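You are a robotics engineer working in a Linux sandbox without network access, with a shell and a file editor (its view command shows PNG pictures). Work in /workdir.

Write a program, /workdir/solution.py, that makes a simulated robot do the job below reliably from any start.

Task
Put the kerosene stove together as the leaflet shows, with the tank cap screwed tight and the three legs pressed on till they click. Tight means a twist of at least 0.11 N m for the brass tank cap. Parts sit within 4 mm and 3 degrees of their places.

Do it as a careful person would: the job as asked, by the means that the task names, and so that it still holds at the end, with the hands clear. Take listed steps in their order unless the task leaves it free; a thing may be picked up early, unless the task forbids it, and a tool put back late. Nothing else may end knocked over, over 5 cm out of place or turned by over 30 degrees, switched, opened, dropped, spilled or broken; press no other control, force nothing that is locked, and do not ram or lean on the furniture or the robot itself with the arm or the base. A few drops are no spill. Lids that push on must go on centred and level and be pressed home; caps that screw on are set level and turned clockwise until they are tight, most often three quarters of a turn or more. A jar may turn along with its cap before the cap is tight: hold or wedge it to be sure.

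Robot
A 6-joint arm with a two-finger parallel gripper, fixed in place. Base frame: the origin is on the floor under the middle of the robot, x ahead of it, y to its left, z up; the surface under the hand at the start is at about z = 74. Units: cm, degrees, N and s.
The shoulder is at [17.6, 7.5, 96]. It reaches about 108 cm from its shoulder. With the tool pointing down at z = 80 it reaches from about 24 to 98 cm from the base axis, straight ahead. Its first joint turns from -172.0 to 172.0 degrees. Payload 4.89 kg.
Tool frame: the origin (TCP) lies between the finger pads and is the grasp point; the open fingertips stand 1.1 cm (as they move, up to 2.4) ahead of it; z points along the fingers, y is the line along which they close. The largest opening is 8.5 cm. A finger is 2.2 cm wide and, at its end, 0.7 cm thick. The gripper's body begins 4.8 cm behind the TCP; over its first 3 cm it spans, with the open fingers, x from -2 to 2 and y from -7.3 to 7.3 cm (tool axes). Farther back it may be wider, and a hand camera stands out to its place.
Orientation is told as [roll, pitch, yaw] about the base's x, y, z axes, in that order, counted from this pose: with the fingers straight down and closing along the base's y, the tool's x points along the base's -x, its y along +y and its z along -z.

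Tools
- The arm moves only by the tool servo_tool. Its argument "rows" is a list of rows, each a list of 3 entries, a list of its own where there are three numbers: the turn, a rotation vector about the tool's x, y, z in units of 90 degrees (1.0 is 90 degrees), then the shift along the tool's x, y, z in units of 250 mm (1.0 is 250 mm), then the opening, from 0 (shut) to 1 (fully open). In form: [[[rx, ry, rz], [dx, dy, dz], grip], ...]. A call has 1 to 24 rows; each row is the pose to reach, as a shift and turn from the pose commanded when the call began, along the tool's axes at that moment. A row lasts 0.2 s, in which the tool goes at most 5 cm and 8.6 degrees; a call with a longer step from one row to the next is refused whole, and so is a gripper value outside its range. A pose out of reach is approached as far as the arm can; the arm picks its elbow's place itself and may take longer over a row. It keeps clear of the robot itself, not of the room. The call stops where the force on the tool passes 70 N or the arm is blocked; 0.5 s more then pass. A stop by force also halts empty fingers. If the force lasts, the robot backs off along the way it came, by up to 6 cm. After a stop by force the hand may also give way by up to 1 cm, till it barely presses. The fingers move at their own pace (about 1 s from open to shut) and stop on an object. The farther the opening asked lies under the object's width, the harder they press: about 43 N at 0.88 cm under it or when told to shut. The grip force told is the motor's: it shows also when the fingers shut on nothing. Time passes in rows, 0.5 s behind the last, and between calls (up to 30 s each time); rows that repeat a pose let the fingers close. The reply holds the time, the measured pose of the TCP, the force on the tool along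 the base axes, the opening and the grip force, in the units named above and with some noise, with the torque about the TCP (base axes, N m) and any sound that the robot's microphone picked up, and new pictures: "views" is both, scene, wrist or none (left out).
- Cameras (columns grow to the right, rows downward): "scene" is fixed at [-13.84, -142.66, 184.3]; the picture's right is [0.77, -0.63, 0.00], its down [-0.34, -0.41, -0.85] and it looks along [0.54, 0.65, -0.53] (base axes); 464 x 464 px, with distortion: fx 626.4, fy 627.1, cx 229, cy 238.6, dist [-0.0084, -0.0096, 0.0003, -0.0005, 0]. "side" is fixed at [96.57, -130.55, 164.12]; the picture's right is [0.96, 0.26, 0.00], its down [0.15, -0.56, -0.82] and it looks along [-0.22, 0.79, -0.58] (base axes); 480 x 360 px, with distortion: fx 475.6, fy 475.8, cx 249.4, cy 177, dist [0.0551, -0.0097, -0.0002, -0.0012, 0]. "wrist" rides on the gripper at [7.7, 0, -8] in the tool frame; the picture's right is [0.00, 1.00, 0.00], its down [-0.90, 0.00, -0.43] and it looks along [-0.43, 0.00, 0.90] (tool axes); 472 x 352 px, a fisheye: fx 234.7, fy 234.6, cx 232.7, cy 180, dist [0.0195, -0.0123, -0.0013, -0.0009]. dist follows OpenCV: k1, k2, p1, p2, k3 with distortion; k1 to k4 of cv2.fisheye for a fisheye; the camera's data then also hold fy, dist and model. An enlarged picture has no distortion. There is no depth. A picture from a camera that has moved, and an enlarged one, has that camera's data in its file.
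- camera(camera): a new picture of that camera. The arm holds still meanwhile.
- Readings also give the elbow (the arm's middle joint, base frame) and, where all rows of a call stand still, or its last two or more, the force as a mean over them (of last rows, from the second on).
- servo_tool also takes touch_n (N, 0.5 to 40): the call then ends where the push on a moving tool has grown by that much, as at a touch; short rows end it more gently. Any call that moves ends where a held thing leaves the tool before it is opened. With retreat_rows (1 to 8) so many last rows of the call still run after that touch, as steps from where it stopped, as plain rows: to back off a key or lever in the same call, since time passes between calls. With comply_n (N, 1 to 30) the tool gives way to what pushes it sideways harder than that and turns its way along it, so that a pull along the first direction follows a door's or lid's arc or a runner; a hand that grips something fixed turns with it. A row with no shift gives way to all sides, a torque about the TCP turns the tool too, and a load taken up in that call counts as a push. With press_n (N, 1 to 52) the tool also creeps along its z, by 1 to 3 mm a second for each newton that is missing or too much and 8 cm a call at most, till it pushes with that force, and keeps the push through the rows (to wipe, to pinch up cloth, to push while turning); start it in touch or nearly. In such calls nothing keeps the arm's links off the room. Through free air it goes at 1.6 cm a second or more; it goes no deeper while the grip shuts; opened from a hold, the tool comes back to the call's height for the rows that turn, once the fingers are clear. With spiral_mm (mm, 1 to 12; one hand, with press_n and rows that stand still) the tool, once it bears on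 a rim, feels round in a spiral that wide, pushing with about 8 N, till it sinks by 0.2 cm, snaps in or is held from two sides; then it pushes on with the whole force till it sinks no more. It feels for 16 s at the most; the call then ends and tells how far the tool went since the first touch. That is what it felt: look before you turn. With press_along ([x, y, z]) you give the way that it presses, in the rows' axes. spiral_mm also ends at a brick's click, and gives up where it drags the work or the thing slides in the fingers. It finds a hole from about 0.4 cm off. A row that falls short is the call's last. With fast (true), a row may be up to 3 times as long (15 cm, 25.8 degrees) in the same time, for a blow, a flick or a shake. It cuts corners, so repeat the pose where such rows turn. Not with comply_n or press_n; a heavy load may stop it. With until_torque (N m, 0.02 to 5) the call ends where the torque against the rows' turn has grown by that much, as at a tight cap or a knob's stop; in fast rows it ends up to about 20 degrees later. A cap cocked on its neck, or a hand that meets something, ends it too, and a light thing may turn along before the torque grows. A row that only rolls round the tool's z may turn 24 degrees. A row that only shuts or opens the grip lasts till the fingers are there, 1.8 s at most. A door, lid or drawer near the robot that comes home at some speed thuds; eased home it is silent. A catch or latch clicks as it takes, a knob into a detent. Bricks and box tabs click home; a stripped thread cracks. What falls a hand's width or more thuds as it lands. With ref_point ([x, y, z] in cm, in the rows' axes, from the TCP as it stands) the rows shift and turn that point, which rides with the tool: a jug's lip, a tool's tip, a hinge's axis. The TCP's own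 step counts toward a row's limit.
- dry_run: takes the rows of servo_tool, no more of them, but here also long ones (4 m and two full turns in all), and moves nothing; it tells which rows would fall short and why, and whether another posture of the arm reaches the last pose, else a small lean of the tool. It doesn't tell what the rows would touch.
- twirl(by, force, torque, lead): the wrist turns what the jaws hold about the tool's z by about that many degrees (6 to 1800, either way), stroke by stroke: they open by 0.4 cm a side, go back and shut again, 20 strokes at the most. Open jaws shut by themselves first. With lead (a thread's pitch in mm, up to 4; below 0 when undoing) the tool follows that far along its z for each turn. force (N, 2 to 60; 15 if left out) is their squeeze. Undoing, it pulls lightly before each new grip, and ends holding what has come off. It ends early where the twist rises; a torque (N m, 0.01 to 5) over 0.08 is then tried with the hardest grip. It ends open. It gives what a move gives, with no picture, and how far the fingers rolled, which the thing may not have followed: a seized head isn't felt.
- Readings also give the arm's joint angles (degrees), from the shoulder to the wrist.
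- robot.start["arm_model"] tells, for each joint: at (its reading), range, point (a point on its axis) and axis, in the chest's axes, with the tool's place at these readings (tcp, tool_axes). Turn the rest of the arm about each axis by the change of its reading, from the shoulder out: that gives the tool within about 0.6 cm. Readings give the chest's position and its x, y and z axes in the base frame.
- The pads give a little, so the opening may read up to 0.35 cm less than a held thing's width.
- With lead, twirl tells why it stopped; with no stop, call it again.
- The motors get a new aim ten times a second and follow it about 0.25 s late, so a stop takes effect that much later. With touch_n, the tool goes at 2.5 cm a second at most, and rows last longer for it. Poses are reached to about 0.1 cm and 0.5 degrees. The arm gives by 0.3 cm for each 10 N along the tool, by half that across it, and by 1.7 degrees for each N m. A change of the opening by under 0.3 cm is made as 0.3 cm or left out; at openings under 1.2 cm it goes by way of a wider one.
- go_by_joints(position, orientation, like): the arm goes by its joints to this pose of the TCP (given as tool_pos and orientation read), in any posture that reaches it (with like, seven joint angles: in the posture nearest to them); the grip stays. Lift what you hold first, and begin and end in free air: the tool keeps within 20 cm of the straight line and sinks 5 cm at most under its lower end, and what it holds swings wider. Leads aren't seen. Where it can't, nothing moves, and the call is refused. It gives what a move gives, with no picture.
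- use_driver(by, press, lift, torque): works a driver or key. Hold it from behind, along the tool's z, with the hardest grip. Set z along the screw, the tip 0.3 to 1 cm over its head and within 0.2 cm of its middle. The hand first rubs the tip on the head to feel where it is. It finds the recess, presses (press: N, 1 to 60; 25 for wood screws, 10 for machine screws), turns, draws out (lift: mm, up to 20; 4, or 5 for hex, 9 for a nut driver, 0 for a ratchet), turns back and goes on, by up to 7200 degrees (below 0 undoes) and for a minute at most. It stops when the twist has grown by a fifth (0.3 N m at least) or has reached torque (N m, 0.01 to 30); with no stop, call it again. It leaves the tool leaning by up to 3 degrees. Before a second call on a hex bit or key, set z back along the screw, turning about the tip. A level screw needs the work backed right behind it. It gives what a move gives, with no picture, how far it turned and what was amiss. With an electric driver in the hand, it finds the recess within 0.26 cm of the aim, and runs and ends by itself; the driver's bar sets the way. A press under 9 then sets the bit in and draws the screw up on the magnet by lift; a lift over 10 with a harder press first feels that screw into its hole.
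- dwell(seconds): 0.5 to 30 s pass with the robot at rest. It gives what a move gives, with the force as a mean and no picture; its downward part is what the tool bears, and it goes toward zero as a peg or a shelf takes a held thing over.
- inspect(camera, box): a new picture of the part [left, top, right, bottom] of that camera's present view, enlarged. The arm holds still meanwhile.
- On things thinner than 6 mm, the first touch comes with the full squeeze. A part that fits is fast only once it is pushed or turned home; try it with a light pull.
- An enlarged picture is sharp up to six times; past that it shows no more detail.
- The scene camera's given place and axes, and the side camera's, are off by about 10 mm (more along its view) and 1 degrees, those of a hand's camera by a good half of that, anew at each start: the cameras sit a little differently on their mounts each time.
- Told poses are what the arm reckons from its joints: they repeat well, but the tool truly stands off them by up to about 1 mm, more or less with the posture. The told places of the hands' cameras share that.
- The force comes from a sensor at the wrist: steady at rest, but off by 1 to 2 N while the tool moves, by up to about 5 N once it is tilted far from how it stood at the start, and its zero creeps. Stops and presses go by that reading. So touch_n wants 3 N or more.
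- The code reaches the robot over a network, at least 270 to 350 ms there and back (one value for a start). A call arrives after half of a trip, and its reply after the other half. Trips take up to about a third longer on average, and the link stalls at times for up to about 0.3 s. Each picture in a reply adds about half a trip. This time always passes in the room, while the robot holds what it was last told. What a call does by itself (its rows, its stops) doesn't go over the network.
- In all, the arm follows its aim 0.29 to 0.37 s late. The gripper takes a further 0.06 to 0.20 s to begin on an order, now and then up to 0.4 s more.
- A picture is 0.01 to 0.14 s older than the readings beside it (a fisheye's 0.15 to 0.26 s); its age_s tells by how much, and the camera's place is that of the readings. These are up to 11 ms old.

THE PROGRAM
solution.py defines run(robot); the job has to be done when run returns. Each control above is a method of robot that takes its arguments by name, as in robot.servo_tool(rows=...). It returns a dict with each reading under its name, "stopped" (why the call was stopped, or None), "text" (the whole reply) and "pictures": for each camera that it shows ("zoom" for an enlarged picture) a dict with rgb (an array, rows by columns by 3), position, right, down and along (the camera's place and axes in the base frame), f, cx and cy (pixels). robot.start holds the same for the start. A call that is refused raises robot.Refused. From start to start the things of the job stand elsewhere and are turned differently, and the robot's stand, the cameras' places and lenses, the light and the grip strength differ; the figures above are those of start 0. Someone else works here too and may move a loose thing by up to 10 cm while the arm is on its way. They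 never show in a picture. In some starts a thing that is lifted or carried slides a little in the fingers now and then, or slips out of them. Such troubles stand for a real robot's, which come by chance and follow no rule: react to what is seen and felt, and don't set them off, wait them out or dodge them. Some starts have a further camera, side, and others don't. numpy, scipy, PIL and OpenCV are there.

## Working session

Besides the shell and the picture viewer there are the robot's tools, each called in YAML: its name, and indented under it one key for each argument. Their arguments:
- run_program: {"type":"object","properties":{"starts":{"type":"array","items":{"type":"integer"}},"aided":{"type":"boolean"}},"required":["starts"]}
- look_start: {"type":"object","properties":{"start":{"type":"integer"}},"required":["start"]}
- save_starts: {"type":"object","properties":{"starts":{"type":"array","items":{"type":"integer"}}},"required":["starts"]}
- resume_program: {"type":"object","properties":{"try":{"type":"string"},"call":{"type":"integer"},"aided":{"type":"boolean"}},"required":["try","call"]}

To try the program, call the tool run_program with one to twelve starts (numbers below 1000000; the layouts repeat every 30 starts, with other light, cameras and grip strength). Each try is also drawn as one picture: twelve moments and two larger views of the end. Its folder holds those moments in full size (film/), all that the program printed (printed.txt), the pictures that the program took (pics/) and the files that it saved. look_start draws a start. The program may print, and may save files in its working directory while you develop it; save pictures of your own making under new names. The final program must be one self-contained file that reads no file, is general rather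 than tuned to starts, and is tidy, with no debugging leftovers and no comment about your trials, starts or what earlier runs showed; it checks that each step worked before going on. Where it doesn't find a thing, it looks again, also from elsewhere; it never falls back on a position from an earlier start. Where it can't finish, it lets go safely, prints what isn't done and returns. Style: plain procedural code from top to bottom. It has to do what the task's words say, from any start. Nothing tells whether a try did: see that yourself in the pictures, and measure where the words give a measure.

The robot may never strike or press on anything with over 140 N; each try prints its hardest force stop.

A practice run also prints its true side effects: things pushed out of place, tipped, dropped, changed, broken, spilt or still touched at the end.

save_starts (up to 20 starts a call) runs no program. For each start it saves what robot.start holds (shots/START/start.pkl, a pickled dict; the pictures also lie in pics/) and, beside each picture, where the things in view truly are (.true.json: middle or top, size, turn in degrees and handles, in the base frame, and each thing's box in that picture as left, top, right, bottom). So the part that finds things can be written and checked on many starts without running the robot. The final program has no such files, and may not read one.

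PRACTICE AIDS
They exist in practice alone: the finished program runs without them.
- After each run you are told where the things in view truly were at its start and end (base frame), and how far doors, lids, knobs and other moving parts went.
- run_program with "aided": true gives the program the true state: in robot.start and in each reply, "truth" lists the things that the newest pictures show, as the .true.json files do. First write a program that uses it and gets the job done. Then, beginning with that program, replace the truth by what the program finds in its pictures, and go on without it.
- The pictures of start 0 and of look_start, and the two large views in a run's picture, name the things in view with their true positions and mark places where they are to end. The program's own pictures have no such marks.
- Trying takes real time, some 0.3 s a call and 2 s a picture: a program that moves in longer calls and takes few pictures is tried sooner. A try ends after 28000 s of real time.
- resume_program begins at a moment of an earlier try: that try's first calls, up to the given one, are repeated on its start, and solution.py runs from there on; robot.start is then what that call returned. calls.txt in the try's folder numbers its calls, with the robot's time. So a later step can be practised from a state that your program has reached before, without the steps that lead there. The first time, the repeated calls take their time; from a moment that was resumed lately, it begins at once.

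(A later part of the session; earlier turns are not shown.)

```bash
cd /workdir/dev; sed -n 520,1010p core.py
```

```text
    peaks = np.argwhere((merit == ndimage.maximum_filter(merit, 11)) & (merit > 0.01))
    return [grid[tuple(peak + half)] for peak in sorted(peaks, key=lambda peak: -merit[tuple(peak)])[:4]]


def best_views(point, views, count):
    probes = point + np.array([(0, 0, 0), (5, 0, 0), (-5, 0, 0), (0, 5, 0), (0, -5, 0), (0, 0, 6)])
    merits = [sample(clear_mask(view), project(view, probes)).mean() ** 2 / length(point - eye_of(view))
              for view in views]
    return [views[index] for index in np.argsort(merits)[::-1][:count]]


def on_free_table(thing, views):
    """Whether bare table top lies round the thing."""
    if any(other.name == 'tank' and length((other.pos - thing.pos)[:2]) < 12 for other in others(thing.name)):
        return False
    surround = circle(thing.model.radius + 3, TABLE, *thing.pos[:2])[0]
    return colour_share(surround, views, 'table', [thing, *others(thing.name)]) > 0.6


def with_its_legs(thing):
    """The thing and, if it is the board, the legs that are still on its pegs."""
    pegs = state.pegged.items() if thing.name == 'board' else ()
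    return [thing] + [new_thing(name, thing.pos + thing.axes @ peg) for name, peg in pegs]


def search(name, views, middle=TABLE_MIDDLE, reach=TABLE_REACH, height_spread=0.0):
    """The best match for a thing that stands on the table, or None."""
    found = []
    for place in likely_places(name, MODELS[name], views, np.r_[middle[:2], TABLE], reach):
        thing, near = new_thing(name, place), best_views(place, views, 2)
        if not (has_its_colour(thing, near) and on_free_table(thing, near)):
            continue
        if thing.model.period:
            if thing.model.tubes.size:
                fit([thing], near, [0.3, 0.3, height_spread, 0, 0, 0])
            scan_yaw([thing], near[:1], thing.model.period)
        if name in state.things and (state.things[name].axes.T @ thing.axes)[0, 0] < 0 and name == 'board':
            thing.axes = thing.axes @ spin(180)
        thing.support = fit(with_its_legs(thing), near, [0.4, 0.4, height_spread, 0, 0, 3])
        if thing.support > 0.33 and has_its_colour(thing, near):
            found.append(thing)
        if thing.support > 0.55:
            break
    return max(found, key=lambda thing: thing.support, default=None)


# ---------------------------------------------------------------- searching pictures for parts in any pose

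def edge_map(view, known):
    """Each pixel's edge as a vector at twice the edge's angle; zero on the gripper and on what is known already."""
    mask = clear_mask(view)
    for point in project(view, np.vstack([outline(thing, view, mask)[0] for thing in known])):
        cv2.circle(mask, [int(c) for c in point.round()], 2, 0, -1)
    for x, y, radius, bottom, top in np.vstack([pillars(thing) for thing in known]):
        if radius < 2.1:
            cover(mask, view, np.vstack([circle(radius, z, x, y)[0] for z in (bottom, top)]))
    down, right = np.gradient(np.log(view.image + 40), axis=(0, 1))
    edges = -((right + 1j * down) ** 2).sum(2)
    edges *= mask / (np.abs(edges) + 0.004)
    return cv2.GaussianBlur(np.dstack([edges.real, edges.imag]), (0, 0), 1.2)


def resting_heights(thing, places, axes, known):
    """The heights at which a part in these poses would lie on the table or on the known things."""
    corners = corners_of(new_thing(thing.name, (0, 0, 0)))
    corners = corners[::len(corners) // 40 + 1] @ axes.transpose(0, 2, 1)
    ground, origin = np.full((600, 600), TABLE, np.float32), np.array([150, 300])
    for x, y, radius, _, top in sorted((row for other in known for row in pillars(other)), key=lambda row: row[4]):
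        cv2.circle(ground, [int(c) for c in origin + (2 * x + 0.5, 2 * y + 0.5)], int(2 * radius), top, -1)
    return (sample(ground, origin + 2 * (places[:, None, :2] + corners[..., :2])) - corners[..., 2]).max(1)


def pose_merits(thing, places, axes, views):
    """How well a part's sides, rims and colour agree with the pictures in each of many poses."""
    form, colour = thing.model, colour_of(thing)
    _, outer, low, high = form.tubes[0, :4]
    rims, skin = (np.reshape([(*p, z) for radius, z in rings for p in around(radius, range(0, 360, 30))], (-1, 3))
                  @ axes.transpose(0, 2, 1) + places[:, None] for rings in (form.rims, form.skin))
    spine = places[:, None] + np.linspace(low, high, 12)[:, None] * axes[:, None, :, 2]
    edged, outlined, tinted, seen = np.zeros((4, len(places)))
    for view in views:
        side = np.cross(axes[..., 2], eye_of(view) - places)[:, None]
        side *= outer / np.linalg.norm(side, axis=2, keepdims=True)
        pixels = project(view, np.hstack([spine + side, spine - side, rims]))
        steps = np.gradient((pixels @ [1, 1j]).reshape(len(places), -1, 12), axis=2).reshape(len(places), -1)
        edged += (sample(view.edges, pixels) @ [1, -1j] * steps ** 2 / (np.abs(steps) + 1e-6)).real.sum(1)
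        outlined += (np.abs(steps) * (0.3 + 0.7 * sample(view.clear, pixels))).sum(1)
        if form.skin:
            pixels = project(view, skin)
            tinted += sample(tint(view, colour) * view.clear, pixels).sum(1)
            seen += sample(view.clear, pixels).sum(1) * COLOURS[colour][2]
    return edged / (outlined + 1) * (np.minimum(tinted / (seen + 5), 1) if form.skin else 1)


def likely_poses(thing, views, middle, reach):
    """Up to three poses, within reach of middle, in which a part may stand, lean or lie. The best comes first."""
    known, random = others(thing.name), np.random.default_rng(len(views))
    for view in views:
        view.edges, view.clear = edge_map(view, known), clear_mask(view).astype(np.float32)
    lying = 60 if thing.kind == 'leg' else 15 if thing.kind in SLEEVES else 3
    tilts = [0] * 10 + [90] * lying + list(range(5, 90, 5))
    batches = [(thing.pos[None], thing.axes[None], [9])]
    for _ in range(int(np.prod(reach) / 40) + 1):
        angles = np.c_[random.uniform(0, 360, 6000), random.choice(tilts, 6000)]
        axes = Rotation.from_euler('ZY', angles, degrees=True).as_matrix()
        places = middle + random.uniform(-1, 1, (len(axes), 3)) * [*reach, 0] - thing.model.height / 2 * axes[..., 2]
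        places[:, 2] = resting_heights(thing, places, axes, known)
        batches.append((places, axes, pose_merits(thing, places, axes, views)))
    places, axes, merits = (np.concatenate(part) for part in zip(*batches))
    places, axes = (some[np.argsort(-merits)[:500]] for some in (places, axes))
    merits = np.zeros(len(places))
    for step in np.r_[0, np.geomspace(1, 0.25, 60)]:
        new_axes = rot(random.normal(0, 5 * step, places.shape)) @ axes
        tried = places + random.normal(0, 0.7 * step, places.shape) + thing.model.height / 2 * (axes - new_axes)[..., 2]
        tried[:, 2] = np.clip(tried[:, 2], *(resting_heights(thing, tried, new_axes, under) for under in ([], known)))
        new_merits = pose_merits(thing, tried, new_axes, views)
        better = new_merits > merits
        places[better], axes[better], merits[better] = tried[better], new_axes[better], new_merits[better]
    guesses = []
    for index in np.argsort(-merits)[:(merits > max(0.12, 0.6 * merits.max())).sum()]:
        guess = new_thing(thing.name, places[index], axes[index])
        if all(length(middle_of(guess) - middle_of(other)) > 5 for other in guesses):
            guesses.append(guess)
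    return guesses[:3]


def best_fit(guesses, views, spread):
    """Fits each guess, and returns the one that explains the most edges."""
    gains = [(fit([guess], views, spread, middle_of(guess)) - 0.2)
             * sum(len(outline(guess, view, clear_mask(view))[0]) for view in views) for guess in guesses]
    return guesses[np.argmax(gains)]


def best_pose(guess, views, close_views):
    """Settles a rough guess: whether the part rests on the table or on something, and which way round it is."""
    tilts = (0, 90) if guess.kind == 'cap' else (90 * (tilt_of(guess) > 60),)
    results = []
    for starts, spread in (([settled(guess, tilt) for tilt in tilts], [0.3, 0.3, 0, 0, 0, 2]),
                           ([variant(guess)], [0.3, 0.3, 0.3, 3, 3, 2])):
        best, shifts = best_fit(starts, views, spread), [0]
        along = best.axes[:, 2]
        if best.model.period:
            scan_yaw([best], views, best.model.period)
        if best.kind == 'leg' and tilt_of(best) > 20:
            aside = np.cross(along, UP) / length(along[:2])
            best = best_fit([variant(best, aside * step) for step in (0, 0.4, -0.4, 0.8, -0.8)], close_views, spread)
            shifts = np.arange(-3.5, 3.6, 0.5)
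        ends = (best, upended(best)) if best.kind in ('cap', 'spreader') or len(shifts) > 1 else (best,)
        results.append(best_fit([variant(end, along * shift) for end in ends for shift in shifts], close_views, spread))
    resting, free = results
    differs = abs(resting.axes[:, 2] @ free.axes[:, 2]) < 0.998 or middle_of(free)[2] > middle_of(resting)[2] + 2
    return free if differs and support([free], close_views) > support([resting], close_views) + 0.1 else resting


# ---------------------------------------------------------------- moving the arm

def tool_axes(yaw, lean=(0, 0, 0)):
    return rot(lean) @ spin(yaw) @ FINGERS_DOWN


def yaw_and_lean(pos, axes):
    """The tool's yaw, counted through the middle of the wrist's range at pos, followed by its lean."""
    lean, middle = lean_of(-axes[:, 2]), bearing(pos) - 12
    return np.r_[middle + wrap(yaw_of(rot(-lean) @ axes @ FINGERS_DOWN) - middle), lean]


def stretch(pos, axes):
    """The distance that the upper arm and the forearm have to span for this pose."""
    wrist = pos - 24.2 * axes[:, 2] - SHOULDER
    sideways = heading(np.degrees(np.arctan2(wrist[1], wrist[0]) - np.arcsin(13.4 / max(length(wrist[:2]), 14))) + 90)
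    link = np.cross(sideways, axes[:, 2])
    return length(wrist - 13.4 * sideways + 10 * link / length(link))


def hand_balls(opening):
    """Balls (x, y, z in the tool frame, radius) that cover the fingers, the gripper, the camera and the wrist."""
    gap = opening / 2
    finger = ((gap + 0.2, 1.6, 0.9), (gap + 0.4, 0, 1.1), (gap + 1.5, -3, 1.8), (gap / 2 + 3.8, -6, 2))
    return np.array([(0, side * y, z, radius) for y, z, radius in finger for side in (1, -1)]
                    + [(0, 0, -8, 4), (0, 0, -13, 4.5), (0, 0, -18, 4.5), (8.7, 0, -9.5, 2.6), (-5.5, 0, -12, 3)])


def note(reply):
    """Takes in the readings of a reply. A held thing follows the hand."""
    state.reply = reply
    state.pos = np.array(reply['tool_pos'], float)
    state.axes = Rotation.from_euler('xyz', reply['orientation'], degrees=True).as_matrix() @ FINGERS_DOWN
    state.clicked |= any(sound in str(reply.get('heard')) for sound in ('snap', 'click'))
    if state.held:
        offset, turn = state.in_hand
        state.held.pos, state.held.axes = state.pos + state.axes @ offset, state.axes @ turn
    return reply


def aim_at_present_pose():
    state.aim, state.aim_axes = state.pos, state.axes


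def check_hold():
    thing = state.held
    if thing and ('left the tool' in str(state.reply['stopped']) or state.reply['opening'] < 0.4 * thing.handling.width):
        state.held = None
        raise Retry(f'the {thing.name} left the fingers')


def follow(stations, step=4.5, turn=7.5, wait=0, **options):
    """Moves the tool through stations (place, yaw and lean); returns why it stopped on the way, or None."""
    stations = np.vstack([np.r_[state.aim, yaw_and_lean(state.aim, state.aim_axes)], stations])
    changes = np.diff(stations, axis=0)
    distances = np.linalg.norm(changes[:, :3], axis=1)
    swings = np.abs(changes[:, 3]) + np.linalg.norm(changes[:, 4:], axis=1)
    times = np.r_[0, np.cumsum(np.maximum(distances / step, swings / turn) + 1e-6)]
    ticks = np.r_[np.linspace(0, 1, int(np.ceil(times[-1])) + 1)[1:], [1] * wait] * times[-1]
    path = [(row[:3], tool_axes(row[3], row[4:])) for row in np.transpose([np.interp(ticks, times, c) for c in stations.T])]
    per_call = int(min(22, 170 // turn))
    for index in range(0, len(path), per_call):
        poses, frame = path[index:index + per_call], state.aim_axes.T
        rows = [[list(rotvec(frame @ a) / 90), list(frame @ (p - state.aim) / 25), state.opening / FULL_OPENING]
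                for p, a in poses]
        stopped = note(state.robot.servo_tool(rows=rows, **options))['stopped']
        state.aim, state.aim_axes = poses[-1]
        if stopped or 'press_n' in options:
            state.aim = state.aim + (state.pos - state.aim) @ state.axes[:, 2] * state.axes[:, 2]
        astray = length(state.pos - state.aim) > 0.3 or length(rotvec(state.axes.T @ state.aim_axes)) > 1.5
        if astray or 'spiral_mm' in options:
            aim_at_present_pose()
        check_hold()
        if stopped:
            return stopped
    if distances.sum() > 8:
        state.aim = state.aim + 0.3 * (state.pos - state.aim)
        state.aim_axes = state.aim_axes @ rot(0.3 * rotvec(state.aim_axes.T @ state.axes))
    return None


def move(pos=None, axes=None, opening=None, **options):
    """Moves the tool in a straight line; what is not given stays as it is."""
    pos = state.aim if pos is None else pos
    state.opening = state.opening if opening is None else opening
    return follow(np.r_[pos, yaw_and_lean(pos, state.aim_axes if axes is None else axes)], **options)


def set_opening(opening):
    move(opening=opening, wait=1)


def safe_height():
    """A height of the TCP at which the fingers, and what they hold, pass over everything."""
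    name = state.held.name if state.held else None
    top = max([TABLE + 16] + [corners_of(thing)[:, 2].max() for thing in others(name)])
    hang = state.pos[2] - corners_of(state.held)[:, 2].min() if state.held else 0
    return top + 2.5 + max(hang, 2.5)


def travel(pos, axes, opening=None):
    """Goes to a pose, but no lower than the safe height, over the top of everything."""
    height, step = safe_height(), 2.5 if state.held else 4.5
    stopped = None
    if state.aim[2] < height - 0.3:
        back = -state.aim_axes[:, 2]
        way = back if back[2] > 0.5 and stretch(np.r_[state.aim[:2], height], state.aim_axes) > LONGEST_STRETCH else UP
        stopped = move(state.aim + way * (height - state.aim[2]) / way[2], step=step)
    if stopped or move(np.r_[pos[:2], max(pos[2], height)], axes, opening, step=step):
        move(state.aim + 4 * UP, step=1.5)
        raise Retry('the arm was stopped on its way')


def look():
    return make_view(state.robot.camera(camera='wrist')['pictures']['wrist'])


def look_closer(view, point, radius):
    middle, size = project(view, point), view.image.shape[1::-1]
    half = radius * view.focal[0] / length(point - eye_of(view))
    box = [int(edge) for edge in np.r_[np.maximum(middle - half, 0), np.minimum(middle + half, size)]]
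    return make_view(state.robot.inspect(camera='wrist', box=box)['pictures']['zoom'])


def look_at(point, turn=0, distance=32, pitch=0):
    """A picture of a point from above, with the hand turned by so much from its natural yaw."""
    yaw = bearing(point) + turn
    for outward in range(0, 65, 5):
        axes = tool_axes(yaw, pitch * heading(yaw + 90) - outward * heading(bearing(point) + 90))
        sight = axes @ [-0.26, 0, 0.966]
        pos = point - axes @ [7.7, 0, -8] - distance * sight
        pos = pos + sight * max(safe_height() - pos[2], 0) / min(sight[2], -0.5)
        if stretch(pos, axes) < LONGEST_STRETCH - 1:
            break
    travel(pos, axes, None if state.held else FULL_OPENING)
    return look()


# ---------------------------------------------------------------- finding the things

def survey(turn=0):
    views = []
    for x, y in ((48, -36), (72, -38), (76, 0), (72, 36), (48, 34), (48, 0)):
        travel(np.array([x, y, TABLE + 38]), tool_axes(bearing((x, y)) / 2 + turn), FULL_OPENING)
        views.append(look())
    return views


def find_tank_and_calibrate(far_views):
    """Finds the tank, and from pictures of it how the camera really sits on the wrist. Tells whether that worked."""
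    state.mount = np.zeros(6)
    matches = [(tank, view) for view in far_views if (tank := search('tank', [view], height_spread=1.0))]
    if not matches:
        return False
    tank, first = max(matches, key=lambda match: match[0].support)
    state.mount[:3] = (TABLE - tank.pos[2]) * UP @ first.axes
    tank.pos[2] = TABLE
    views, spread, mount_spread = [first], [0.6, 0.6, 0, 0, 0, 2], [0.5, 0.5, 0.6, 0.6, 0.6, 0.6]
    for turn, distance, pitch in ((0, 34, 0), (70, 25, 10), (0, 22, -8), (-70, 25, 10), (-130, 30, 20)):
        views.append(look_at(tank.pos + 9 * UP, turn, distance, pitch))
        fit([tank], views, spread, mount_spread=mount_spread)
    scan_yaw([tank], views[2:4], 360)
    views = views[1:] + best_views(tank.pos, far_views, 4)
    fit([tank], views, spread, mount_spread=mount_spread)
    if fit([tank], views, spread, mount_spread=mount_spread) < 0.4:
        return False
    state.things['tank'] = tank
    return True


def remember(thing):
    state.things.update({part.name: part for part in with_its_legs(thing)})


def find_everything():
    names = ['top ring', 'jacket', 'board', 'pan support', 'narrow sleeve', 'wide sleeve', 'cap', 'spreader']
    for turn in (0, 70, -70):
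        views = survey(turn)
        if 'tank' in state.things or find_tank_and_calibrate(views):
            for name in names:
                if name not in state.things and (thing := search(name, views)):
                    remember(thing)
        missing = [name for name in ['tank', *names] if name not in state.things]
        if not missing:
            state.homes = [state.things[name].pos for name in names]
            return
    raise Unfinished('not found: ' + ', '.join(missing))


def confirm(thing, view, spread):
    """Measures a thing where it is thought to be. If it is not there, its pose stays and False is returned."""
    pose = thing.pos, thing.axes
    found = fit([thing], [view], spread)
    if found > 0.5 or found > 0.3 and has_its_colour(thing, [view]):
        return True
    thing.pos, thing.axes = pose
    return False


def examine(guess):
    """Looks closely, from the two sides that are least in the way, at where a part seems to be."""
    middle, views, close_views = middle_of(guess), [], []

    def hindrance(turn):
        eye = middle + 25 * UP - 7 * heading(bearing(middle) + turn)
        return abs(turn) / 1000 + sum(hidden(corners_of(guess), eye, other, -0.03).mean() for other in stove())

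    for turn in sorted((0, 65, -65, 125, -125), key=hindrance)[:2]:
        views.append(look_at(middle, turn, 26))
        close_views.append(look_closer(views[-1], middle, 10) if guess.kind == 'leg' else views[-1])
    thing = best_pose(guess, views, close_views)
    thing.support = support([thing], views) * has_its_colour(thing, views)
    return thing


def search_any_pose(thing, views, middle, reach):
    """The best match for a part that may have fallen, or None."""
    least, plenty = (0.25, 0.33) if thing.kind == 'leg' else (0.38, 0.5)
    found = []
    for guess in likely_poses(thing, views, middle, reach):
        found.append(examine(guess))
        if found[-1].support > plenty:
            break
    return max((match for match in found if match.support > least), key=lambda match: match.support, default=None)


def looks_for(thing):
    """Pictures in which to look for a thing, with the middle and the reach of the search: ever wider."""
    place = np.r_[middle_of(thing)[:2], TABLE + 2]
    views = [look_at(place)]
    yield views, place, (14, 14)
    yield views + [look_at(place, turn) for turn in (70, -70)], place, (22, 22)
    for turn in (0, 70):
        yield survey(turn), TABLE_MIDDLE, TABLE_REACH


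def locate(name):
    """Finds a loose part afresh. One that has been handled already may have fallen over."""
    thing = state.things['board' if name in state.pegged else name]
    for views, middle, reach in looks_for(thing):
        found = thing.name not in state.handled and search(thing.name, views, middle, reach)
        if not found and len(views) > 1 and thing.handling:
            state.handled.add(name)
            found = search_any_pose(thing, views, middle, reach)
        if found:
            remember(found)
            return state.things[name]
    raise Unfinished(f'the {name} is not to be found')


def follow_stove(view, spread=(0.15, 0.15, 0, 0, 0, 0.6)):
    """Measures the stove again in this picture. If it is not there any more, looks for it and returns False."""
    parts = stove()
    if fit(parts, [view], spread) > 0.45 or fit(parts, [view], [0.6, 0.6, 0, 0, 0, 3]) > 0.27:
        return True
    top = max((part for part in parts if part.model.radius > 3), key=lambda part: part.pos[2] + part.model.height)
    for turn in (0, 70, -70):
        view = look_at(top.pos, turn, 36)
        known, state.things = state.things, {}
        places = likely_places(top.name, top.model, [view], top.pos, (15, 15))
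        state.things = known
        for place in places[:1]:
            shift_things(parts, place - top.pos)
            fit(parts, [view], [0.4, 0.4, 0, 0, 0, 0])
            scan_yaw(parts, [view], 360)
            if fit(parts, [view], [0.3, 0.3, 0, 0, 0, 2]) > 0.35:
                return False
    raise Unfinished('the stove is not to be found')


# ---------------------------------------------------------------- picking up

def clearance(pos, axes, opening, things):
    """The least distance from the hand, on its last way in, to the table and to these things."""
    balls = hand_balls(opening)
    centres = np.vstack([pos + (balls[:, :3] - back * UP) @ axes.T for back in (0, 3, 6)])
    radii = np.tile(balls[:, 3], 3)
    least = (centres[:, 2] - TABLE - radii)[radii > 1.5].min()
    for other in things:
        local, bulk = ((centres - other.pos) @ other.axes)[:, None], other.model.bulk
        beside = np.maximum(np.linalg.norm(local[..., :2] - bulk[:, 4:], axis=2) - bulk[:, 1], 0)
        above = np.maximum(np.maximum(local[..., 2] - bulk[:, 3], bulk[:, 2] - local[..., 2]), 0)
        least = min(least, (np.hypot(beside, above).min(1) - radii).min())
        if other.name == 'tank':
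            # The leaflet slopes up behind the tank.
            x, y, z = (centres - other.pos).T
            least = min(least, (np.maximum(0.81 * (17 - x) + 0.59 * z, np.abs(y) - 26) - radii).min())
    return least


def room_cost(pos, axes, opening, things):
    """Low for poses that are upright and clear of things."""
    room = clearance(pos, axes, opening, things)
    return 3 * length(lean_of(-axes[:, 2])) + 40 * (3 - min(room, 3)) - 300 * min(room, 0)


def pose_cost(pos, axes, opening, name):
    """Low for poses that are well within reach, upright and clear of the things other than the named one."""
    twist = abs(yaw_and_lean(pos, axes)[0] - bearing(pos) + 12)
    if twist > 150 or axes[2, 2] > -0.47:
        return 1e4
    overreach = max(0, stretch(pos, axes) - LONGEST_STRETCH, stretch(pos + 4 * UP, axes) - LONGEST_STRETCH)
    cramp = max(0, 30 - length((pos - 24.2 * axes[:, 2] - SHOULDER)[:2]))
    return 0.3 * twist + 100 * overreach + 30 * cramp + room_cost(pos, axes, opening, others(name))


def resting_axes(turn):
    """How a thing is put down while the tool has these axes in its frame: upright, or else on its side."""
    lean = lean_of(-turn[:, 2])
    return np.eye(3) if length(lean) < 56 else rot(-90 * lean / length(lean))


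def pinches(thing, heights, leans):
    """TCP and tool axes, in the thing's frame, of grips all round it, each leaning about its closing line."""
    grip = thing.handling
    upward = np.degrees(np.arctan2(thing.axes[2, 1], thing.axes[2, 0])) * (tilt_of(thing) > 1)
    angles = {'pan support': range(45, 360, 90), 'top ring': range(5, 360, 10)}.get(thing.kind)
    for angle in angles or upward + np.arange(0, 360, 15):
        for side in (1, -1) if grip.wall else (1,):
            yaw = angle + 90 * side * bool(grip.wall)
            hides_a_hole = thing.kind == 'top ring' and wrap(angle, 120) != 5 * side
            for lean in leans:
                axes = tool_axes(yaw, lean * heading(yaw + 90))
                for height in heights:
                    pinch = grip.wall * heading(angle) + (height + 0.6 + 0.7 * abs(np.sin(np.radians(lean)))) * UP
                    yield pinch - (fingertip(grip.width) - 0.6) * axes[:, 2], axes, 25 * hides_a_hole + 80 * bool(lean)


def upright_grasps(thing):
    """Ways to take a standing thing: (TCP and tool axes in its frame, opening on the way in, extra cost)."""
    grip = thing.handling
    opening = grip.release if thing.pos[2] > TABLE + 3 else grip.approach
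    for pos, axes, extra in pinches(thing, [grip.tip], (0, 10, -10, 20, -20, 30, -30, 45, -45)):
        yield pos, axes, opening, extra
    if thing.kind in ('wide sleeve', 'jacket'):
        # A far sleeve is pinched by its near wall with the hand leaning outward, and swings into line with the fingers.
        outward = bearing(thing.pos) - yaw_of(thing.axes)
```

```bash
cd /workdir/dev; sed -n 1010,1500p core.py; echo ------; cat wrap.py
```

```text
        outward = bearing(thing.pos) - yaw_of(thing.axes)
        rim = thing.model.height * UP - grip.wall * heading(outward)
        for lean in range(4, 62, 2):
            for side in (1, -1):
                axes = tool_axes(outward + 90 * side, -lean * heading(outward + 90))
                depth = thing.model.height - grip.tip + 0.6 * np.sin(np.radians(lean))
                yield rim - (fingertip(grip.width) - depth) * axes[:, 2], axes, opening + 4 * np.tan(np.radians(lean)), 0


def fallen_grasps(thing):
    """Ways to take a thing that leans or lies, such that the hand can then put it down more upright."""
    grip, ground = thing.handling, corners_of(thing)[:, 2].min()
    heights = (grip.tip, 10.7, 5.5, 2.5) if thing.kind == 'leg' else (grip.tip,)
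    steepest = 52.5 if grip.wall or thing.kind == 'pan support' else 142.5
    tips = np.array([(x, 0, fingertip(grip.width)) for x in (-1.1, 1.1)])
    for pos, axes, extra in pinches(thing, heights, np.arange(-steepest, steepest + 1, 7.5)):
        _, closing, pointing = thing.axes[2] @ axes
        if pointing > -0.47 or abs(closing) > (0.1 if thing.model.radius < 2 else 0.4):
            continue
        lowest = thing.pos[2] + ((pos + tips @ axes.T) @ thing.axes[2]).min()
        pos = pos + max(ground + 0.15 - lowest, 0) * thing.axes[2]
        rest = resting_axes(axes)
        foot = (TABLE - corners_of(new_thing(thing.name, (0, 0, 0), rest))[:, 2].min()) * UP
        extra += room_cost(foot + rest @ pos, rest @ axes, grip.release, []) + 350 * (rest[2, 2] < 0.5)
        extra += 8 * abs((pos + 1.8 * axes[:, 2])[2] - grip.tip) * (thing.kind == 'leg')
        yield pos, axes, grip.approach, extra
        yield pos, axes, min(grip.width + 1.2, FULL_OPENING), extra + 50


def choose_grasp(thing):
    """The thing, seen from the end that suits best, and the TCP, tool axes and opening with which to take it."""
    tilt, random = tilt_of(thing), np.random.default_rng(state.failures[thing.name])
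    ends = [thing, upended(thing)] if thing.kind in SLEEVES and tilt > 45 else [thing]
    options = [(end, *grasp) for end in ends for grasp in (fallen_grasps if tilt > 8 else upright_grasps)(end)]
    costs = np.array([pose_cost(end.pos + end.axes @ pos, end.axes @ axes, opening, end.name) + extra
                      for end, pos, axes, opening, extra in options])
    if not options or costs.min() > (1500 if tilt > 8 else 820):
        raise Unfinished(f'the {thing.name} cannot be reached')
    # After repeated failures other grasps get their turn.
    variety = 25 * max(state.failures[thing.name] - 3, 0) * random.uniform(size=len(costs))
    return options[np.argmin(costs + variety)][:4]


def hold(offset, turn):
    """Notes how the held thing sits in the tool's frame."""
    state.in_hand = offset, turn
    note(state.reply)


def measure_held(views, spread):
    """Measures how the held thing sits in the fingers."""
    thing = state.held
    if thing.kind == 'leg':
        spread = np.multiply(spread, [1, 0.4, 1, 0.2, 0.4, 0])
    found = fit([thing], views, spread, state.pos + 1.5 * state.axes[:, 2], state.axes)
    state.in_hand = state.axes.T @ (thing.pos - state.pos), state.axes.T @ thing.axes
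    return found


def follow_held(view):
    """Measures the held thing again, allowing for a slide or a swing in the fingers."""
    check_hold()
    thing, (offset, turn) = state.held, state.in_hand
    near, far = [0.15, 0.1, 0.5, 1.5, 1.5, 1], [0.4, 0.2, 0.8, 4, 6, 3]
    guesses = [(0, 0, near), (0, 0, far), (0, 2, far)]
    guesses += [(way * swing, slide, far) for swing in range(15, 91, 15) for way in (1, -1) for slide in (0, 2)]
    best, best_hold = 0.25, None
    for index, (swing, slide, spread) in enumerate(guesses):
        hold((1.5 + slide) * UP + rot([0, swing, 0]) @ (offset - 1.5 * UP), rot([0, swing, 0]) @ turn)
        found = measure_held([view], spread)
        if found > best + 0.05:
            best, best_hold = found, state.in_hand
        if index and best > 0.42:
            break
    hold(*(best_hold or (offset, turn)))
    if not best_hold or length(lean_of(-state.in_hand[1][:, 2])) > 8:
        raise Retry(f'the {thing.name} does not sit square in the fingers')
    if thing.kind == 'top ring':
        scan_yaw([thing], [view], thing.model.period)
        measure_held([view], [0.05, 0.05, 0.1, 0.5, 0.5, 0.3])
        fit([thing], [view], [0, 0, 0, 0, 0, 1.5], frame=thing.axes)
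        hold(state.axes.T @ (thing.pos - state.pos), state.axes.T @ thing.axes)


def pick_up(thing):
    thing, offset, turn, opening = choose_grasp(thing)
    remember(thing)
    name, fallen = thing.name, tilt_of(thing) > 8
    pos, axes = thing.pos + thing.axes @ offset, thing.axes @ turn
    back = -axes[:, 2]
    way = UP if fallen else back
    travel(pos + 5 * back + way * max(0, (safe_height() - pos[2] - 5 * back[2]) / way[2]), axes, opening)
    for distance in (5, 0):
        bumped = move(pos + distance * back, axes, step=1.5 if distance else 0.5, touch_n=5)
        if (bumped and length(state.pos - pos) > 0.6) or not confirm(thing, look(), [0.25, 0.25, 0, 0, 0, 1.5]):
            move(state.aim + 5 * (way if distance else back), step=1.5)
            raise Retry(f'the {name} is no longer where it was seen')
        if distance:
            pos = thing.pos + thing.axes @ offset
            axes = thing.axes @ turn if thing.kind in ('top ring', 'pan support') else axes
    set_opening(0)
    state.handled.add(name)
    if not -min(0.5, 0.6 * thing.handling.width) < state.reply['opening'] - thing.handling.width < 0.5:
        set_opening(opening)
        move(state.aim + 5 * back, step=1.5)
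        raise Retry(f'the fingers did not close on the {name}')
    # The pads bring the part square to themselves, and its wall or its middle between them.
    closing, pinch, upright = state.axes[:, 1], state.pos + 1.5 * state.axes[:, 2], thing.axes[:, 2]
    shift_things([thing], 0, rot(lean_of(upright - upright @ closing * closing, upright)), pinch)
    beside = (thing.pos - pinch) @ closing
    shift_things([thing], (np.sign(beside) * thing.handling.wall - beside) * closing)
    state.held = thing
    hold(state.axes.T @ (thing.pos - state.pos), state.axes.T @ thing.axes)
    state.pegged.pop(name, None)
    if move(state.aim + 3 * UP, step=0.75, touch_n=12):
        move(pos, step=0.5, touch_n=15)
        let_go()
        raise Retry(f'the {name} is stuck')
    follow_held(look())
    return thing


# ---------------------------------------------------------------- putting down

def hand_pose_for(pos, axes):
    """The tool's pose that gives the held thing this pose."""
    offset, turn = state.in_hand
    return pos - axes @ turn.T @ offset, axes @ turn.T


def level_axes(tool_yaw, yaw=None):
    """Axes for the held thing that set it level with the tool near tool_yaw, and at yaw if its turn matters."""
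    axes = tool_axes(tool_yaw) @ state.in_hand[1]
    own = yaw_of(rot(-lean_of(axes[:, 2])) @ axes)
    return spin(own if yaw is None else own + wrap(yaw - own, state.held.model.period))


def table_spots():
    """Places between those where the parts stood, and thus safely on the table."""
    return [(2 * a + b) / 3 for a in state.homes for b in state.homes]


def load_pillars(axes):
    """Cylinders (x, y, radius, bottom), counted from the TCP, that cover the hand and the held thing."""
    offset, turn = state.in_hand
    balls = hand_balls(state.reply['opening'])
    middles = balls[:, :3] @ axes.T
    held = pillars(Record(model=state.held.model, pos=axes @ offset, axes=axes @ turn))
    return np.vstack([np.c_[middles[:, :2], balls[:, 3], middles[:, 2] - balls[:, 3]], held[:, :4]])


def carry(pos, axes):
    """Takes the held thing towards a pose of the hand, low over free table, so that it can't fall far or on anything."""
    shares = np.linspace(0, 1, 41)
    first, last = yaw_and_lean(state.aim, state.aim_axes), yaw_and_lean(pos, axes)
    angles = first + shares[:, None] * (last - first)
    all_axes = [tool_axes(row[0], row[1:]) for row in angles]
    load = np.array([load_pillars(some) for some in all_axes])[:, :, None]
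    fixed = np.vstack([pillars(other) for other in others(state.held.name)])
    # The thing must clear obstacles even if it slides down as far as the fingers still touch it.
    own = slice(-len(state.held.model.bulk), None)
    margins = np.zeros((load.shape[1], 1))
    margins[own] = max(state.held.model.height - state.held.handling.tip - 1.5, 0)

    def route(via):
        corners = np.array([state.aim, via, pos])[:, :2]
        marks = np.r_[0, np.cumsum(np.linalg.norm(np.diff(corners, axis=0), axis=1) + 1e-6)]
        way = np.transpose([np.interp(shares * marks[-1], marks, column) for column in corners.T])
        gaps = np.linalg.norm(way[:, None, None] + load[..., :2] - fixed[:, :2], axis=3) - load[..., 2] - fixed[:, 2]
        heights = (np.where(gaps < 3, fixed[:, 4] + margins, TABLE) - load[..., 3]).max((1, 2)) + 2.5
        heights[[0, -1]] = np.maximum(heights[[0, -1]], (state.aim[2], pos[2]))
        heights = ndimage.maximum_filter1d(heights, 3)
        heights = (heights - 2 * marks[-1] * np.abs(shares[:, None] - shares)).max(1)
        fall = heights + load[:, -1, 0, 3] - TABLE + 20 * (gaps[:, own] < 0).any((1, 2))
        stations = np.c_[way, heights, angles]
        overreach = max(stretch(stations[i, :3], all_axes[i]) for i in range(2, 41, 5)) - LONGEST_STRETCH
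        return (fall.mean() + 5) * marks[-1] + 500 * max(overreach, 0), stations

    _, stations = min(map(route, [pos, *table_spots()]), key=lambda option: option[0])
    if follow(stations, step=2.5):
        move(state.aim + 4 * UP, step=1.5)
        raise Retry('the arm was stopped on its way')


def bring(pos, axes):
    """Brings the held thing exactly to a pose close by."""
    for attempt in range(3):
        turn = axes @ state.held.axes.T if attempt == 0 else np.eye(3)
        shift = pos - (state.pos + turn @ (state.held.pos - state.pos))
        if attempt and length(shift[:2]) < 0.04:
            return
        if move(state.aim + shift, turn @ state.aim_axes, step=0.5, turn=2, touch_n=6):
            return


def lower_till_touch(height):
    """Lowers the held thing till it bears on something, its foot at most a little under this height. False if nothing
    was felt.
    """
    above = state.held.pos[2] - height
    if above > 2.5 and move(state.aim - (above - 2) * UP, step=1.5, touch_n=4):
        return True
    return bool(move(state.aim - (state.held.pos[2] - height + 0.8) * UP, step=0.2, touch_n=3.5))


def let_go():
    thing, state.held = state.held, None
    move(state.aim + 0.12 * UP)
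    set_opening(thing.handling.release)
    move(state.aim - 7 * state.aim_axes[:, 2], step=2.5)


def put_on_table():
    """Puts the held thing on a free spot of the table, as upright as the hand can turn it and easy to take again."""
    thing, turn = state.held, state.in_hand[1].T
    rest, lean = resting_axes(turn), lean_of(-turn[:, 2])
    model_pose = new_thing(thing.name, (0, 0, 0), rest)
    corners = corners_of(model_pose)
    foot = -np.r_[middle_of(model_pose)[:2], corners[:, 2].min()]
    size = np.linalg.norm((corners + foot)[:, :2], axis=1).max()
    taken = np.vstack([pillars(other) for other in others(thing.name)])
    spots = [spot for spot in table_spots() if 36 < length((spot - SHOULDER)[:2]) < 80]
    options = []
    for spot in spots:
        room = (np.linalg.norm(taken[:, :2] - spot[:2], axis=1) - taken[:, 2]).min() - size
        for yaw in range(0, 360, 30) if room > 1 else ():
            pose = np.r_[spot[:2], TABLE] + spin(yaw) @ foot, spin(yaw) @ rest
            pos, axes = hand_pose_for(*pose)
            next_axes = pose[1] @ rot(-lean if rest[2, 2] > 0.5 else lean * (45 / length(lean) - 1)) @ turn
            cost = sum(pose_cost(pos, some, thing.handling.release, thing.name) for some in (axes, next_axes))
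            options.append((cost - 25 * min(room, 9) + 1.5 * length(spot - thing.pos), pose))
    if not options:
        raise Unfinished(f'there is no room to put the {thing.name} down')
    pos, axes = min(options, key=lambda option: option[0])[1]
    carry(*hand_pose_for(pos, axes))
    if not lower_till_touch(pos[2]):
        move(state.aim - 1.5 * UP, step=0.2, touch_n=3.5)
    let_go()
    thing.pos, thing.axes = np.r_[thing.pos[:2], pos[2]], axes


# ---------------------------------------------------------------- fitting the parts

def seat_of(thing):
    """Where a part belongs: its foot, its yaw (None if that is free) and a yaw of the tool that suits the place."""
    tank = state.things['tank']
    yaw, tool_yaw, place = yaw_of(tank.axes), 0, (0, 0)
    if thing.name == 'cap':
        place = NECK
    if thing.name in LEGS:
        place, tool_yaw = STUDS[LEGS.index(thing.name)], yaw + (50, -60, 60)[LEGS.index(thing.name)]
    pos = tank.pos + tank.axes @ np.r_[place, thing.handling.seat]
    carrier = state.things.get({'spreader': 'narrow sleeve', 'pan support': 'top ring'}.get(thing.name))
    if carrier:
        pos[:2] += 0.7 * (carrier.pos - pos)[:2]
    return pos, yaw if thing.name in ('top ring', 'pan support') else None, tool_yaw


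def goal_of(thing, height, twist=0.0):
    pos, yaw, tool_yaw = seat_of(thing)
    return pos + height * UP, level_axes(tool_yaw, yaw) @ spin(twist)


def line_up(thing):
    """Measures the held part and the stove in one picture. False if the stove had to be looked for."""
    view = look()
    follow_held(view)
    if not follow_stove(view, [0.15, 0.15, 0, 0, 0, 0 if thing.name in ORDER[-2:] else 0.6]):
        return False
    if thing.kind in ('cap', 'leg') and thing.pos[2] < seat_of(thing)[0][2] + thing.handling.lead + 1:
        views = [view, look_closer(view, thing.pos - UP, 4.5)]
        measure_held(views, [0.08, 0.08, 0.15, 0.7, 0.7, 0])
        fit(stove(), views[1:], [0.06, 0.06, 0, 0, 0, 0])
    return True


def gap_over_seat(thing):
    follow_held(look())
    return thing.pos[2] - seat_of(thing)[0][2]


def set_on_seat(thing):
    """Carries the held part to the stove and lowers it onto its seat."""
    lead, slack = thing.handling.lead, thing.handling.slack
    for _ in range(3):
        carry(*hand_pose_for(*goal_of(thing, lead)))
        if line_up(thing):
            break
    for twist in (0, 0, 1.2, -1.2):
        pos, axes = goal_of(thing, lead)
        if abs(thing.pos[2] - pos[2]) > 1 or twist:
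            bring(np.r_[pos[:2], max(thing.pos[2], pos[2])], axes)
            move(state.aim + (pos[2] - thing.pos[2]) * UP, step=1.5, touch_n=4)
            if not line_up(thing):
                break
        bring(*goal_of(thing, 2.0, twist))
        felt = lower_till_touch(seat_of(thing)[0][2])
        gap = gap_over_seat(thing)
        if thing.kind in ('cap', 'leg') and slack < gap < 2:
            move(wait=3, press_n=6, spiral_mm=3)
            gap = gap_over_seat(thing)
        if felt and gap < slack:
            return
        move(state.aim + lead * UP, step=1)
    raise Retry(f'the {thing.name} does not go down onto its seat')


def screw_tight():
    """Turns the cap clockwise till the twist is well over what counts as tight."""
    first = yaw_and_lean(state.aim, state.aim_axes)[0]
    early = move(axes=spin(-120 - first) @ state.aim_axes, turn=15, press_n=4, until_torque=0.17)
    rolled = first - yaw_and_lean(state.pos, state.axes)[0]
    cap, state.held = state.held, None
    stopped = early
    for _ in range(4):
        if stopped:
            break
        reply = note(state.robot.twirl(by=400, force=30, torque=0.17, lead=2))
        rolled, stopped = rolled + abs(reply['fingers rolled']), reply['stopped']
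    tight = 'torque' in str(stopped) and rolled > 270
    if not tight:
        note(state.robot.twirl(by=-min(rolled + 30, 1200), force=30, lead=-2))
    aim_at_present_pose()
    set_opening(cap.handling.release)
    move(state.aim + 7 * UP, step=2.5)
    # The tank may have turned a little about the cap, which stayed under the hand.
    neck = np.r_[state.pos[:2], seat_of(cap)[0][2]]
    shift_things(stove(), neck - seat_of(cap)[0])
    fit(stove(), [look()], [0.15, 0.15, 0, 0, 0, 4], neck)
    cap.pos, cap.axes = seat_of(cap)[0] - 0.45 * tight * UP, np.eye(3)
    if not tight:
        raise Retry('the cap did not run down its thread')


def press_till_click():
    for force in (12, 22, 32, 42, 50):
        if not state.clicked:
            move(wait=4, press_n=force)
    if not state.clicked:
        move(state.aim + 4 * UP, step=0.5)
        raise Retry(f'the {state.held.name} did not click')
    leg = state.held
    let_go()
    leg.pos, leg.axes = seat_of(leg)[0] - 0.1 * UP, np.eye(3)


def is_in_place(thing, views):
    """Measures a part that was let go on the stove, and tells whether it sits where it belongs."""
    seat, yaw, _ = seat_of(thing)
    seat[2] -= {'cap': 0.45, 'leg': 0.1}.get(thing.kind, 0)
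    level = np.r_[thing.pos[:2], seat[2]], spin(yaw_of(thing.axes))
    thing.pos, thing.axes = level
    loose = fit([thing], views, [0.4, 0.4, 0.6, 3, 3, 1.5])
    loose_pose = thing.pos, thing.axes
    thing.pos, thing.axes = level
    seated = fit([thing], views, [0.15, 0.15, 0, 0, 0, 1])
    if seated < 0.3 or loose > seated + 0.12:
        thing.pos, thing.axes = loose_pose
    if max(seated, loose) < 0.3:
        return False
    turned = 0 if yaw is None else abs(wrap(yaw_of(thing.axes) - yaw, thing.model.period))
    tank = state.things['tank']
    aside = length((thing.pos - (seat if thing.kind in ('cap', 'leg') else tank.pos))[:2])
    if aside > 0.38 or abs(thing.pos[2] - seat[2]) > 0.38 or tilt_of(thing) > 3 or turned > 2.8:
        return False
    if thing.kind in ('cap', 'leg'):
        thing.pos, thing.axes = seat, tank.axes
    return True


def views_of_stove(turns=(0, 60)):
    """Two pictures of the stove from above; its pose is measured afresh in them."""
    top = max(part.pos[2] + part.model.height for part in stove())
    views = []
    for turn in turns:
        view = look_at(np.r_[state.things['tank'].pos[:2], top - 2], turn, 26, 15)
        views = views + [view] if follow_stove(view) else [look()]
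    if not state.things['top ring'].fitted:
        fit([part for part in stove() if part.kind in ('tank', 'cap', 'leg')], views, [0.1, 0.1, 0, 0, 0, 0.5])
    return views


def review_stove():
    """Looks at the stove again. Loose parts that are seen out of place from all sides have to be fitted anew."""
    covers = {'narrow sleeve': 'spreader', 'wide sleeve': 'top ring', 'jacket': 'top ring'}
    astray = [part for part in stove() if part.kind not in ('tank', 'cap', 'leg')
              and not (part.name in covers and state.things[covers[part.name]].fitted)]
    for turns in ((0, 60), (-60, 120)):
        views = views_of_stove(turns)
        astray = [part for part in astray if len(outline(part, views[0], clear_mask(views[0]))[0]) > 60
                  and not is_in_place(part, views)]
        if not astray:
            return
    for part in astray:
        part.fitted = False
    raise Retry('out of place: ' + ', '.join(part.name for part in astray))


def fit_part(name):
    """One try at a part: picks it up, seats it, fastens it and checks it."""
    if state.held:
        put_on_table()
    thing = locate(name)
    if name in state.handled and length((thing.pos - state.things['tank'].pos)[:2]) < 20 or state.failures[name] % 3 == 2:
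        review_stove()
    thing = pick_up(thing)
    state.clicked = False
    set_on_seat(thing)
    if name == 'cap':
        screw_tight()
    elif name in LEGS:
        press_till_click()
    else:
        let_go()
        view = look()
        if not (follow_stove(view) and is_in_place(thing, [view])) and not is_in_place(thing, views_of_stove()):
            raise Retry(f'the {name} does not sit in its place')
    thing.fitted = True


def still_to_fit():
    return [name for name in ORDER if name not in state.things or not state.things[name].fitted]


def assemble():
    find_everything()
    while still_to_fit():
        name = still_to_fit()[0]
        try:
            fit_part(name)
            print(f'Fitted the {name}.')
            if name in (LEGS[-1], ORDER[-1]):
                review_stove()
        except Retry as trouble:
            print(f'Again: {trouble}.')
            state.failures[name] += 1
            if state.failures[name] > 9:
                raise Unfinished(f'the {name} could not be fitted') from trouble
            if state.failures[name] > 1 and name not in state.pegged:
                state.handled.add(name)


def withdraw():
    """Puts down whatever is still held and takes the hand clear."""
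    if state.held:
        put_on_table()
    travel(state.aim, state.aim_axes, FULL_OPENING)


def run(robot):
    vars(state).update(robot=robot, things={}, pegged=dict(zip(LEGS, PEGS)), homes=[], handled=set(), held=None,
                       in_hand=None, clicked=False, failures=dict.fromkeys(ORDER, 0), mount=np.zeros(6),
                       opening=FULL_OPENING)
    note(robot.start)
    aim_at_present_pose()
    try:
        assemble()
        print('The stove is put together.')
    except (Unfinished, Retry, robot.Refused) as trouble:
        print(f'Stopped: {trouble}. Not done:', ', '.join(still_to_fit()))
    try:
        withdraw()
    except (Unfinished, Retry, robot.Refused) as trouble:
        print(f'The hand could not be taken clear: {trouble}.')
------


# ======== DEV WRAPPER
import pickle, time, traceback, sys
np.set_printoptions(suppress=True, legacy='1.25', precision=2)
LOG = []; TXT = []
NAME={'stove tank':'tank','brass tank cap':'cap','narrow flame sleeve':'narrow sleeve','flame spreader':'spreader','wide flame sleeve':'wide sleeve','heat jacket':'jacket','peg board':'board','stove leg':'leg','stove top ring':'top ring','pan support':'pan support'}
def say(*a): TXT.append(f"{state.reply['time']:6.1f} " + ' '.join(map(str, a)))
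_print = print
def print(*a): say('##', *a); _print(f"{state.reply['time']:.0f}", *a) if not str(a[0]).startswith('Fitted') else None
_make_view = make_view
def make_view(p):
    v = _make_view(p); v.n = len(LOG)
    LOG.append(dict(cam=p, pos=state.pos, axes=state.axes, opening=state.reply['opening'], truth=getattr(state, 'truth', None), time=state.reply['time'], mount=state.mount.copy(), held=state.held and state.held.name,
        tag=' '.join(f.name for f in traceback.extract_stack()[-4:-2]), things={n: (t.pos.copy(), t.axes.copy(), t.fitted) for n, t in state.things.items()}))
    return v
def terr(t):
    c = [u for u in getattr(state, 'truth', []) if NAME.get(u['name']) == t.kind]
    if not c: return ''
    u = min(c, key=lambda u: length(t.pos[:2] - u['centre'][:2])); h = {'tank': 10.2, 'cap': 1.5, 'spreader': 2.2, 'leg': 14.4, 'board': 2.8, 'pan support': 3.2}.get(t.kind, t.model.height)
    return f"err {t.pos + t.axes[:, 2] * h / 2 - u['centre']} true tilt {u['tilt']}"
_fit = fit
def fit(things, views, spread, *a, **k):
    p = things[0].pos; s = _fit(things, views, spread, *a, **k); t = things[0]
    say(f"  fit {sys._getframe(1).f_code.co_name} {t.name}+{len(things)-1} v{[v.n for v in views]} s={s:.2f} pos={t.pos} d={t.pos-p} tilt={tilt_of(t):.1f} yaw={yaw_of(t.axes):.1f}", terr(t), state.mount if 'mount_spread' in k else '')
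    return s
_move = follow
def follow(*a, **k):
    try: return _move(*a, **k)
    finally:
        r = state.reply
        if sys._getframe(1).f_code.co_name == 'carry': say('  carry', *[np.round(x, 0) for x in a[0][::5, :3]])
        if r['stopped'] or r.get('heard') or 'press_n' in k or k.get('wait'): say(f"  move {sys._getframe(2).f_code.co_name} p={r['tool_pos']} o={r['orientation']} F={r['contact_force']} w={r['opening']} {r.get('heard') or ''} {str(r['stopped'])[:60]}")
def traced(name):
    f = globals()[name]
    def g(*a, **k):
        r = f(*a, **k); say(name, [x if isinstance(x, str) else getattr(x, 'name', '') for x in a], '->', getattr(r, 'name', r) if name != 'choose_grasp' else (r[0], yaw_and_lean(a[0].pos, a[0].axes @ r[1]), r[2])); return r
    globals()[name] = g
for _n in ('search', 'gap_over_seat', 'is_in_place', 'choose_grasp', 'put_on_table', 'screw_tight'): traced(_n)
_run = run
def run(robot):
    t0 = time.process_time()
    class Spy:
        start = robot.start; Refused = robot.Refused
        def __getattr__(self, n):
            def f(**k):
                r = getattr(robot, n)(**k)
                if r.get('truth'): state.truth = r['truth']
                if n == 'twirl': say('  twirl', k, r['text'][:400].replace('\n', ' | '))
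                return r
            return f
    try: _run(Spy())
    finally:
        _print('cpu', round(time.process_time() - t0), 'pics', len(LOG))
        pickle.dump(LOG, open('log.pkl', 'wb')); open('trace.txt', 'w').write('\n'.join(TXT))
```

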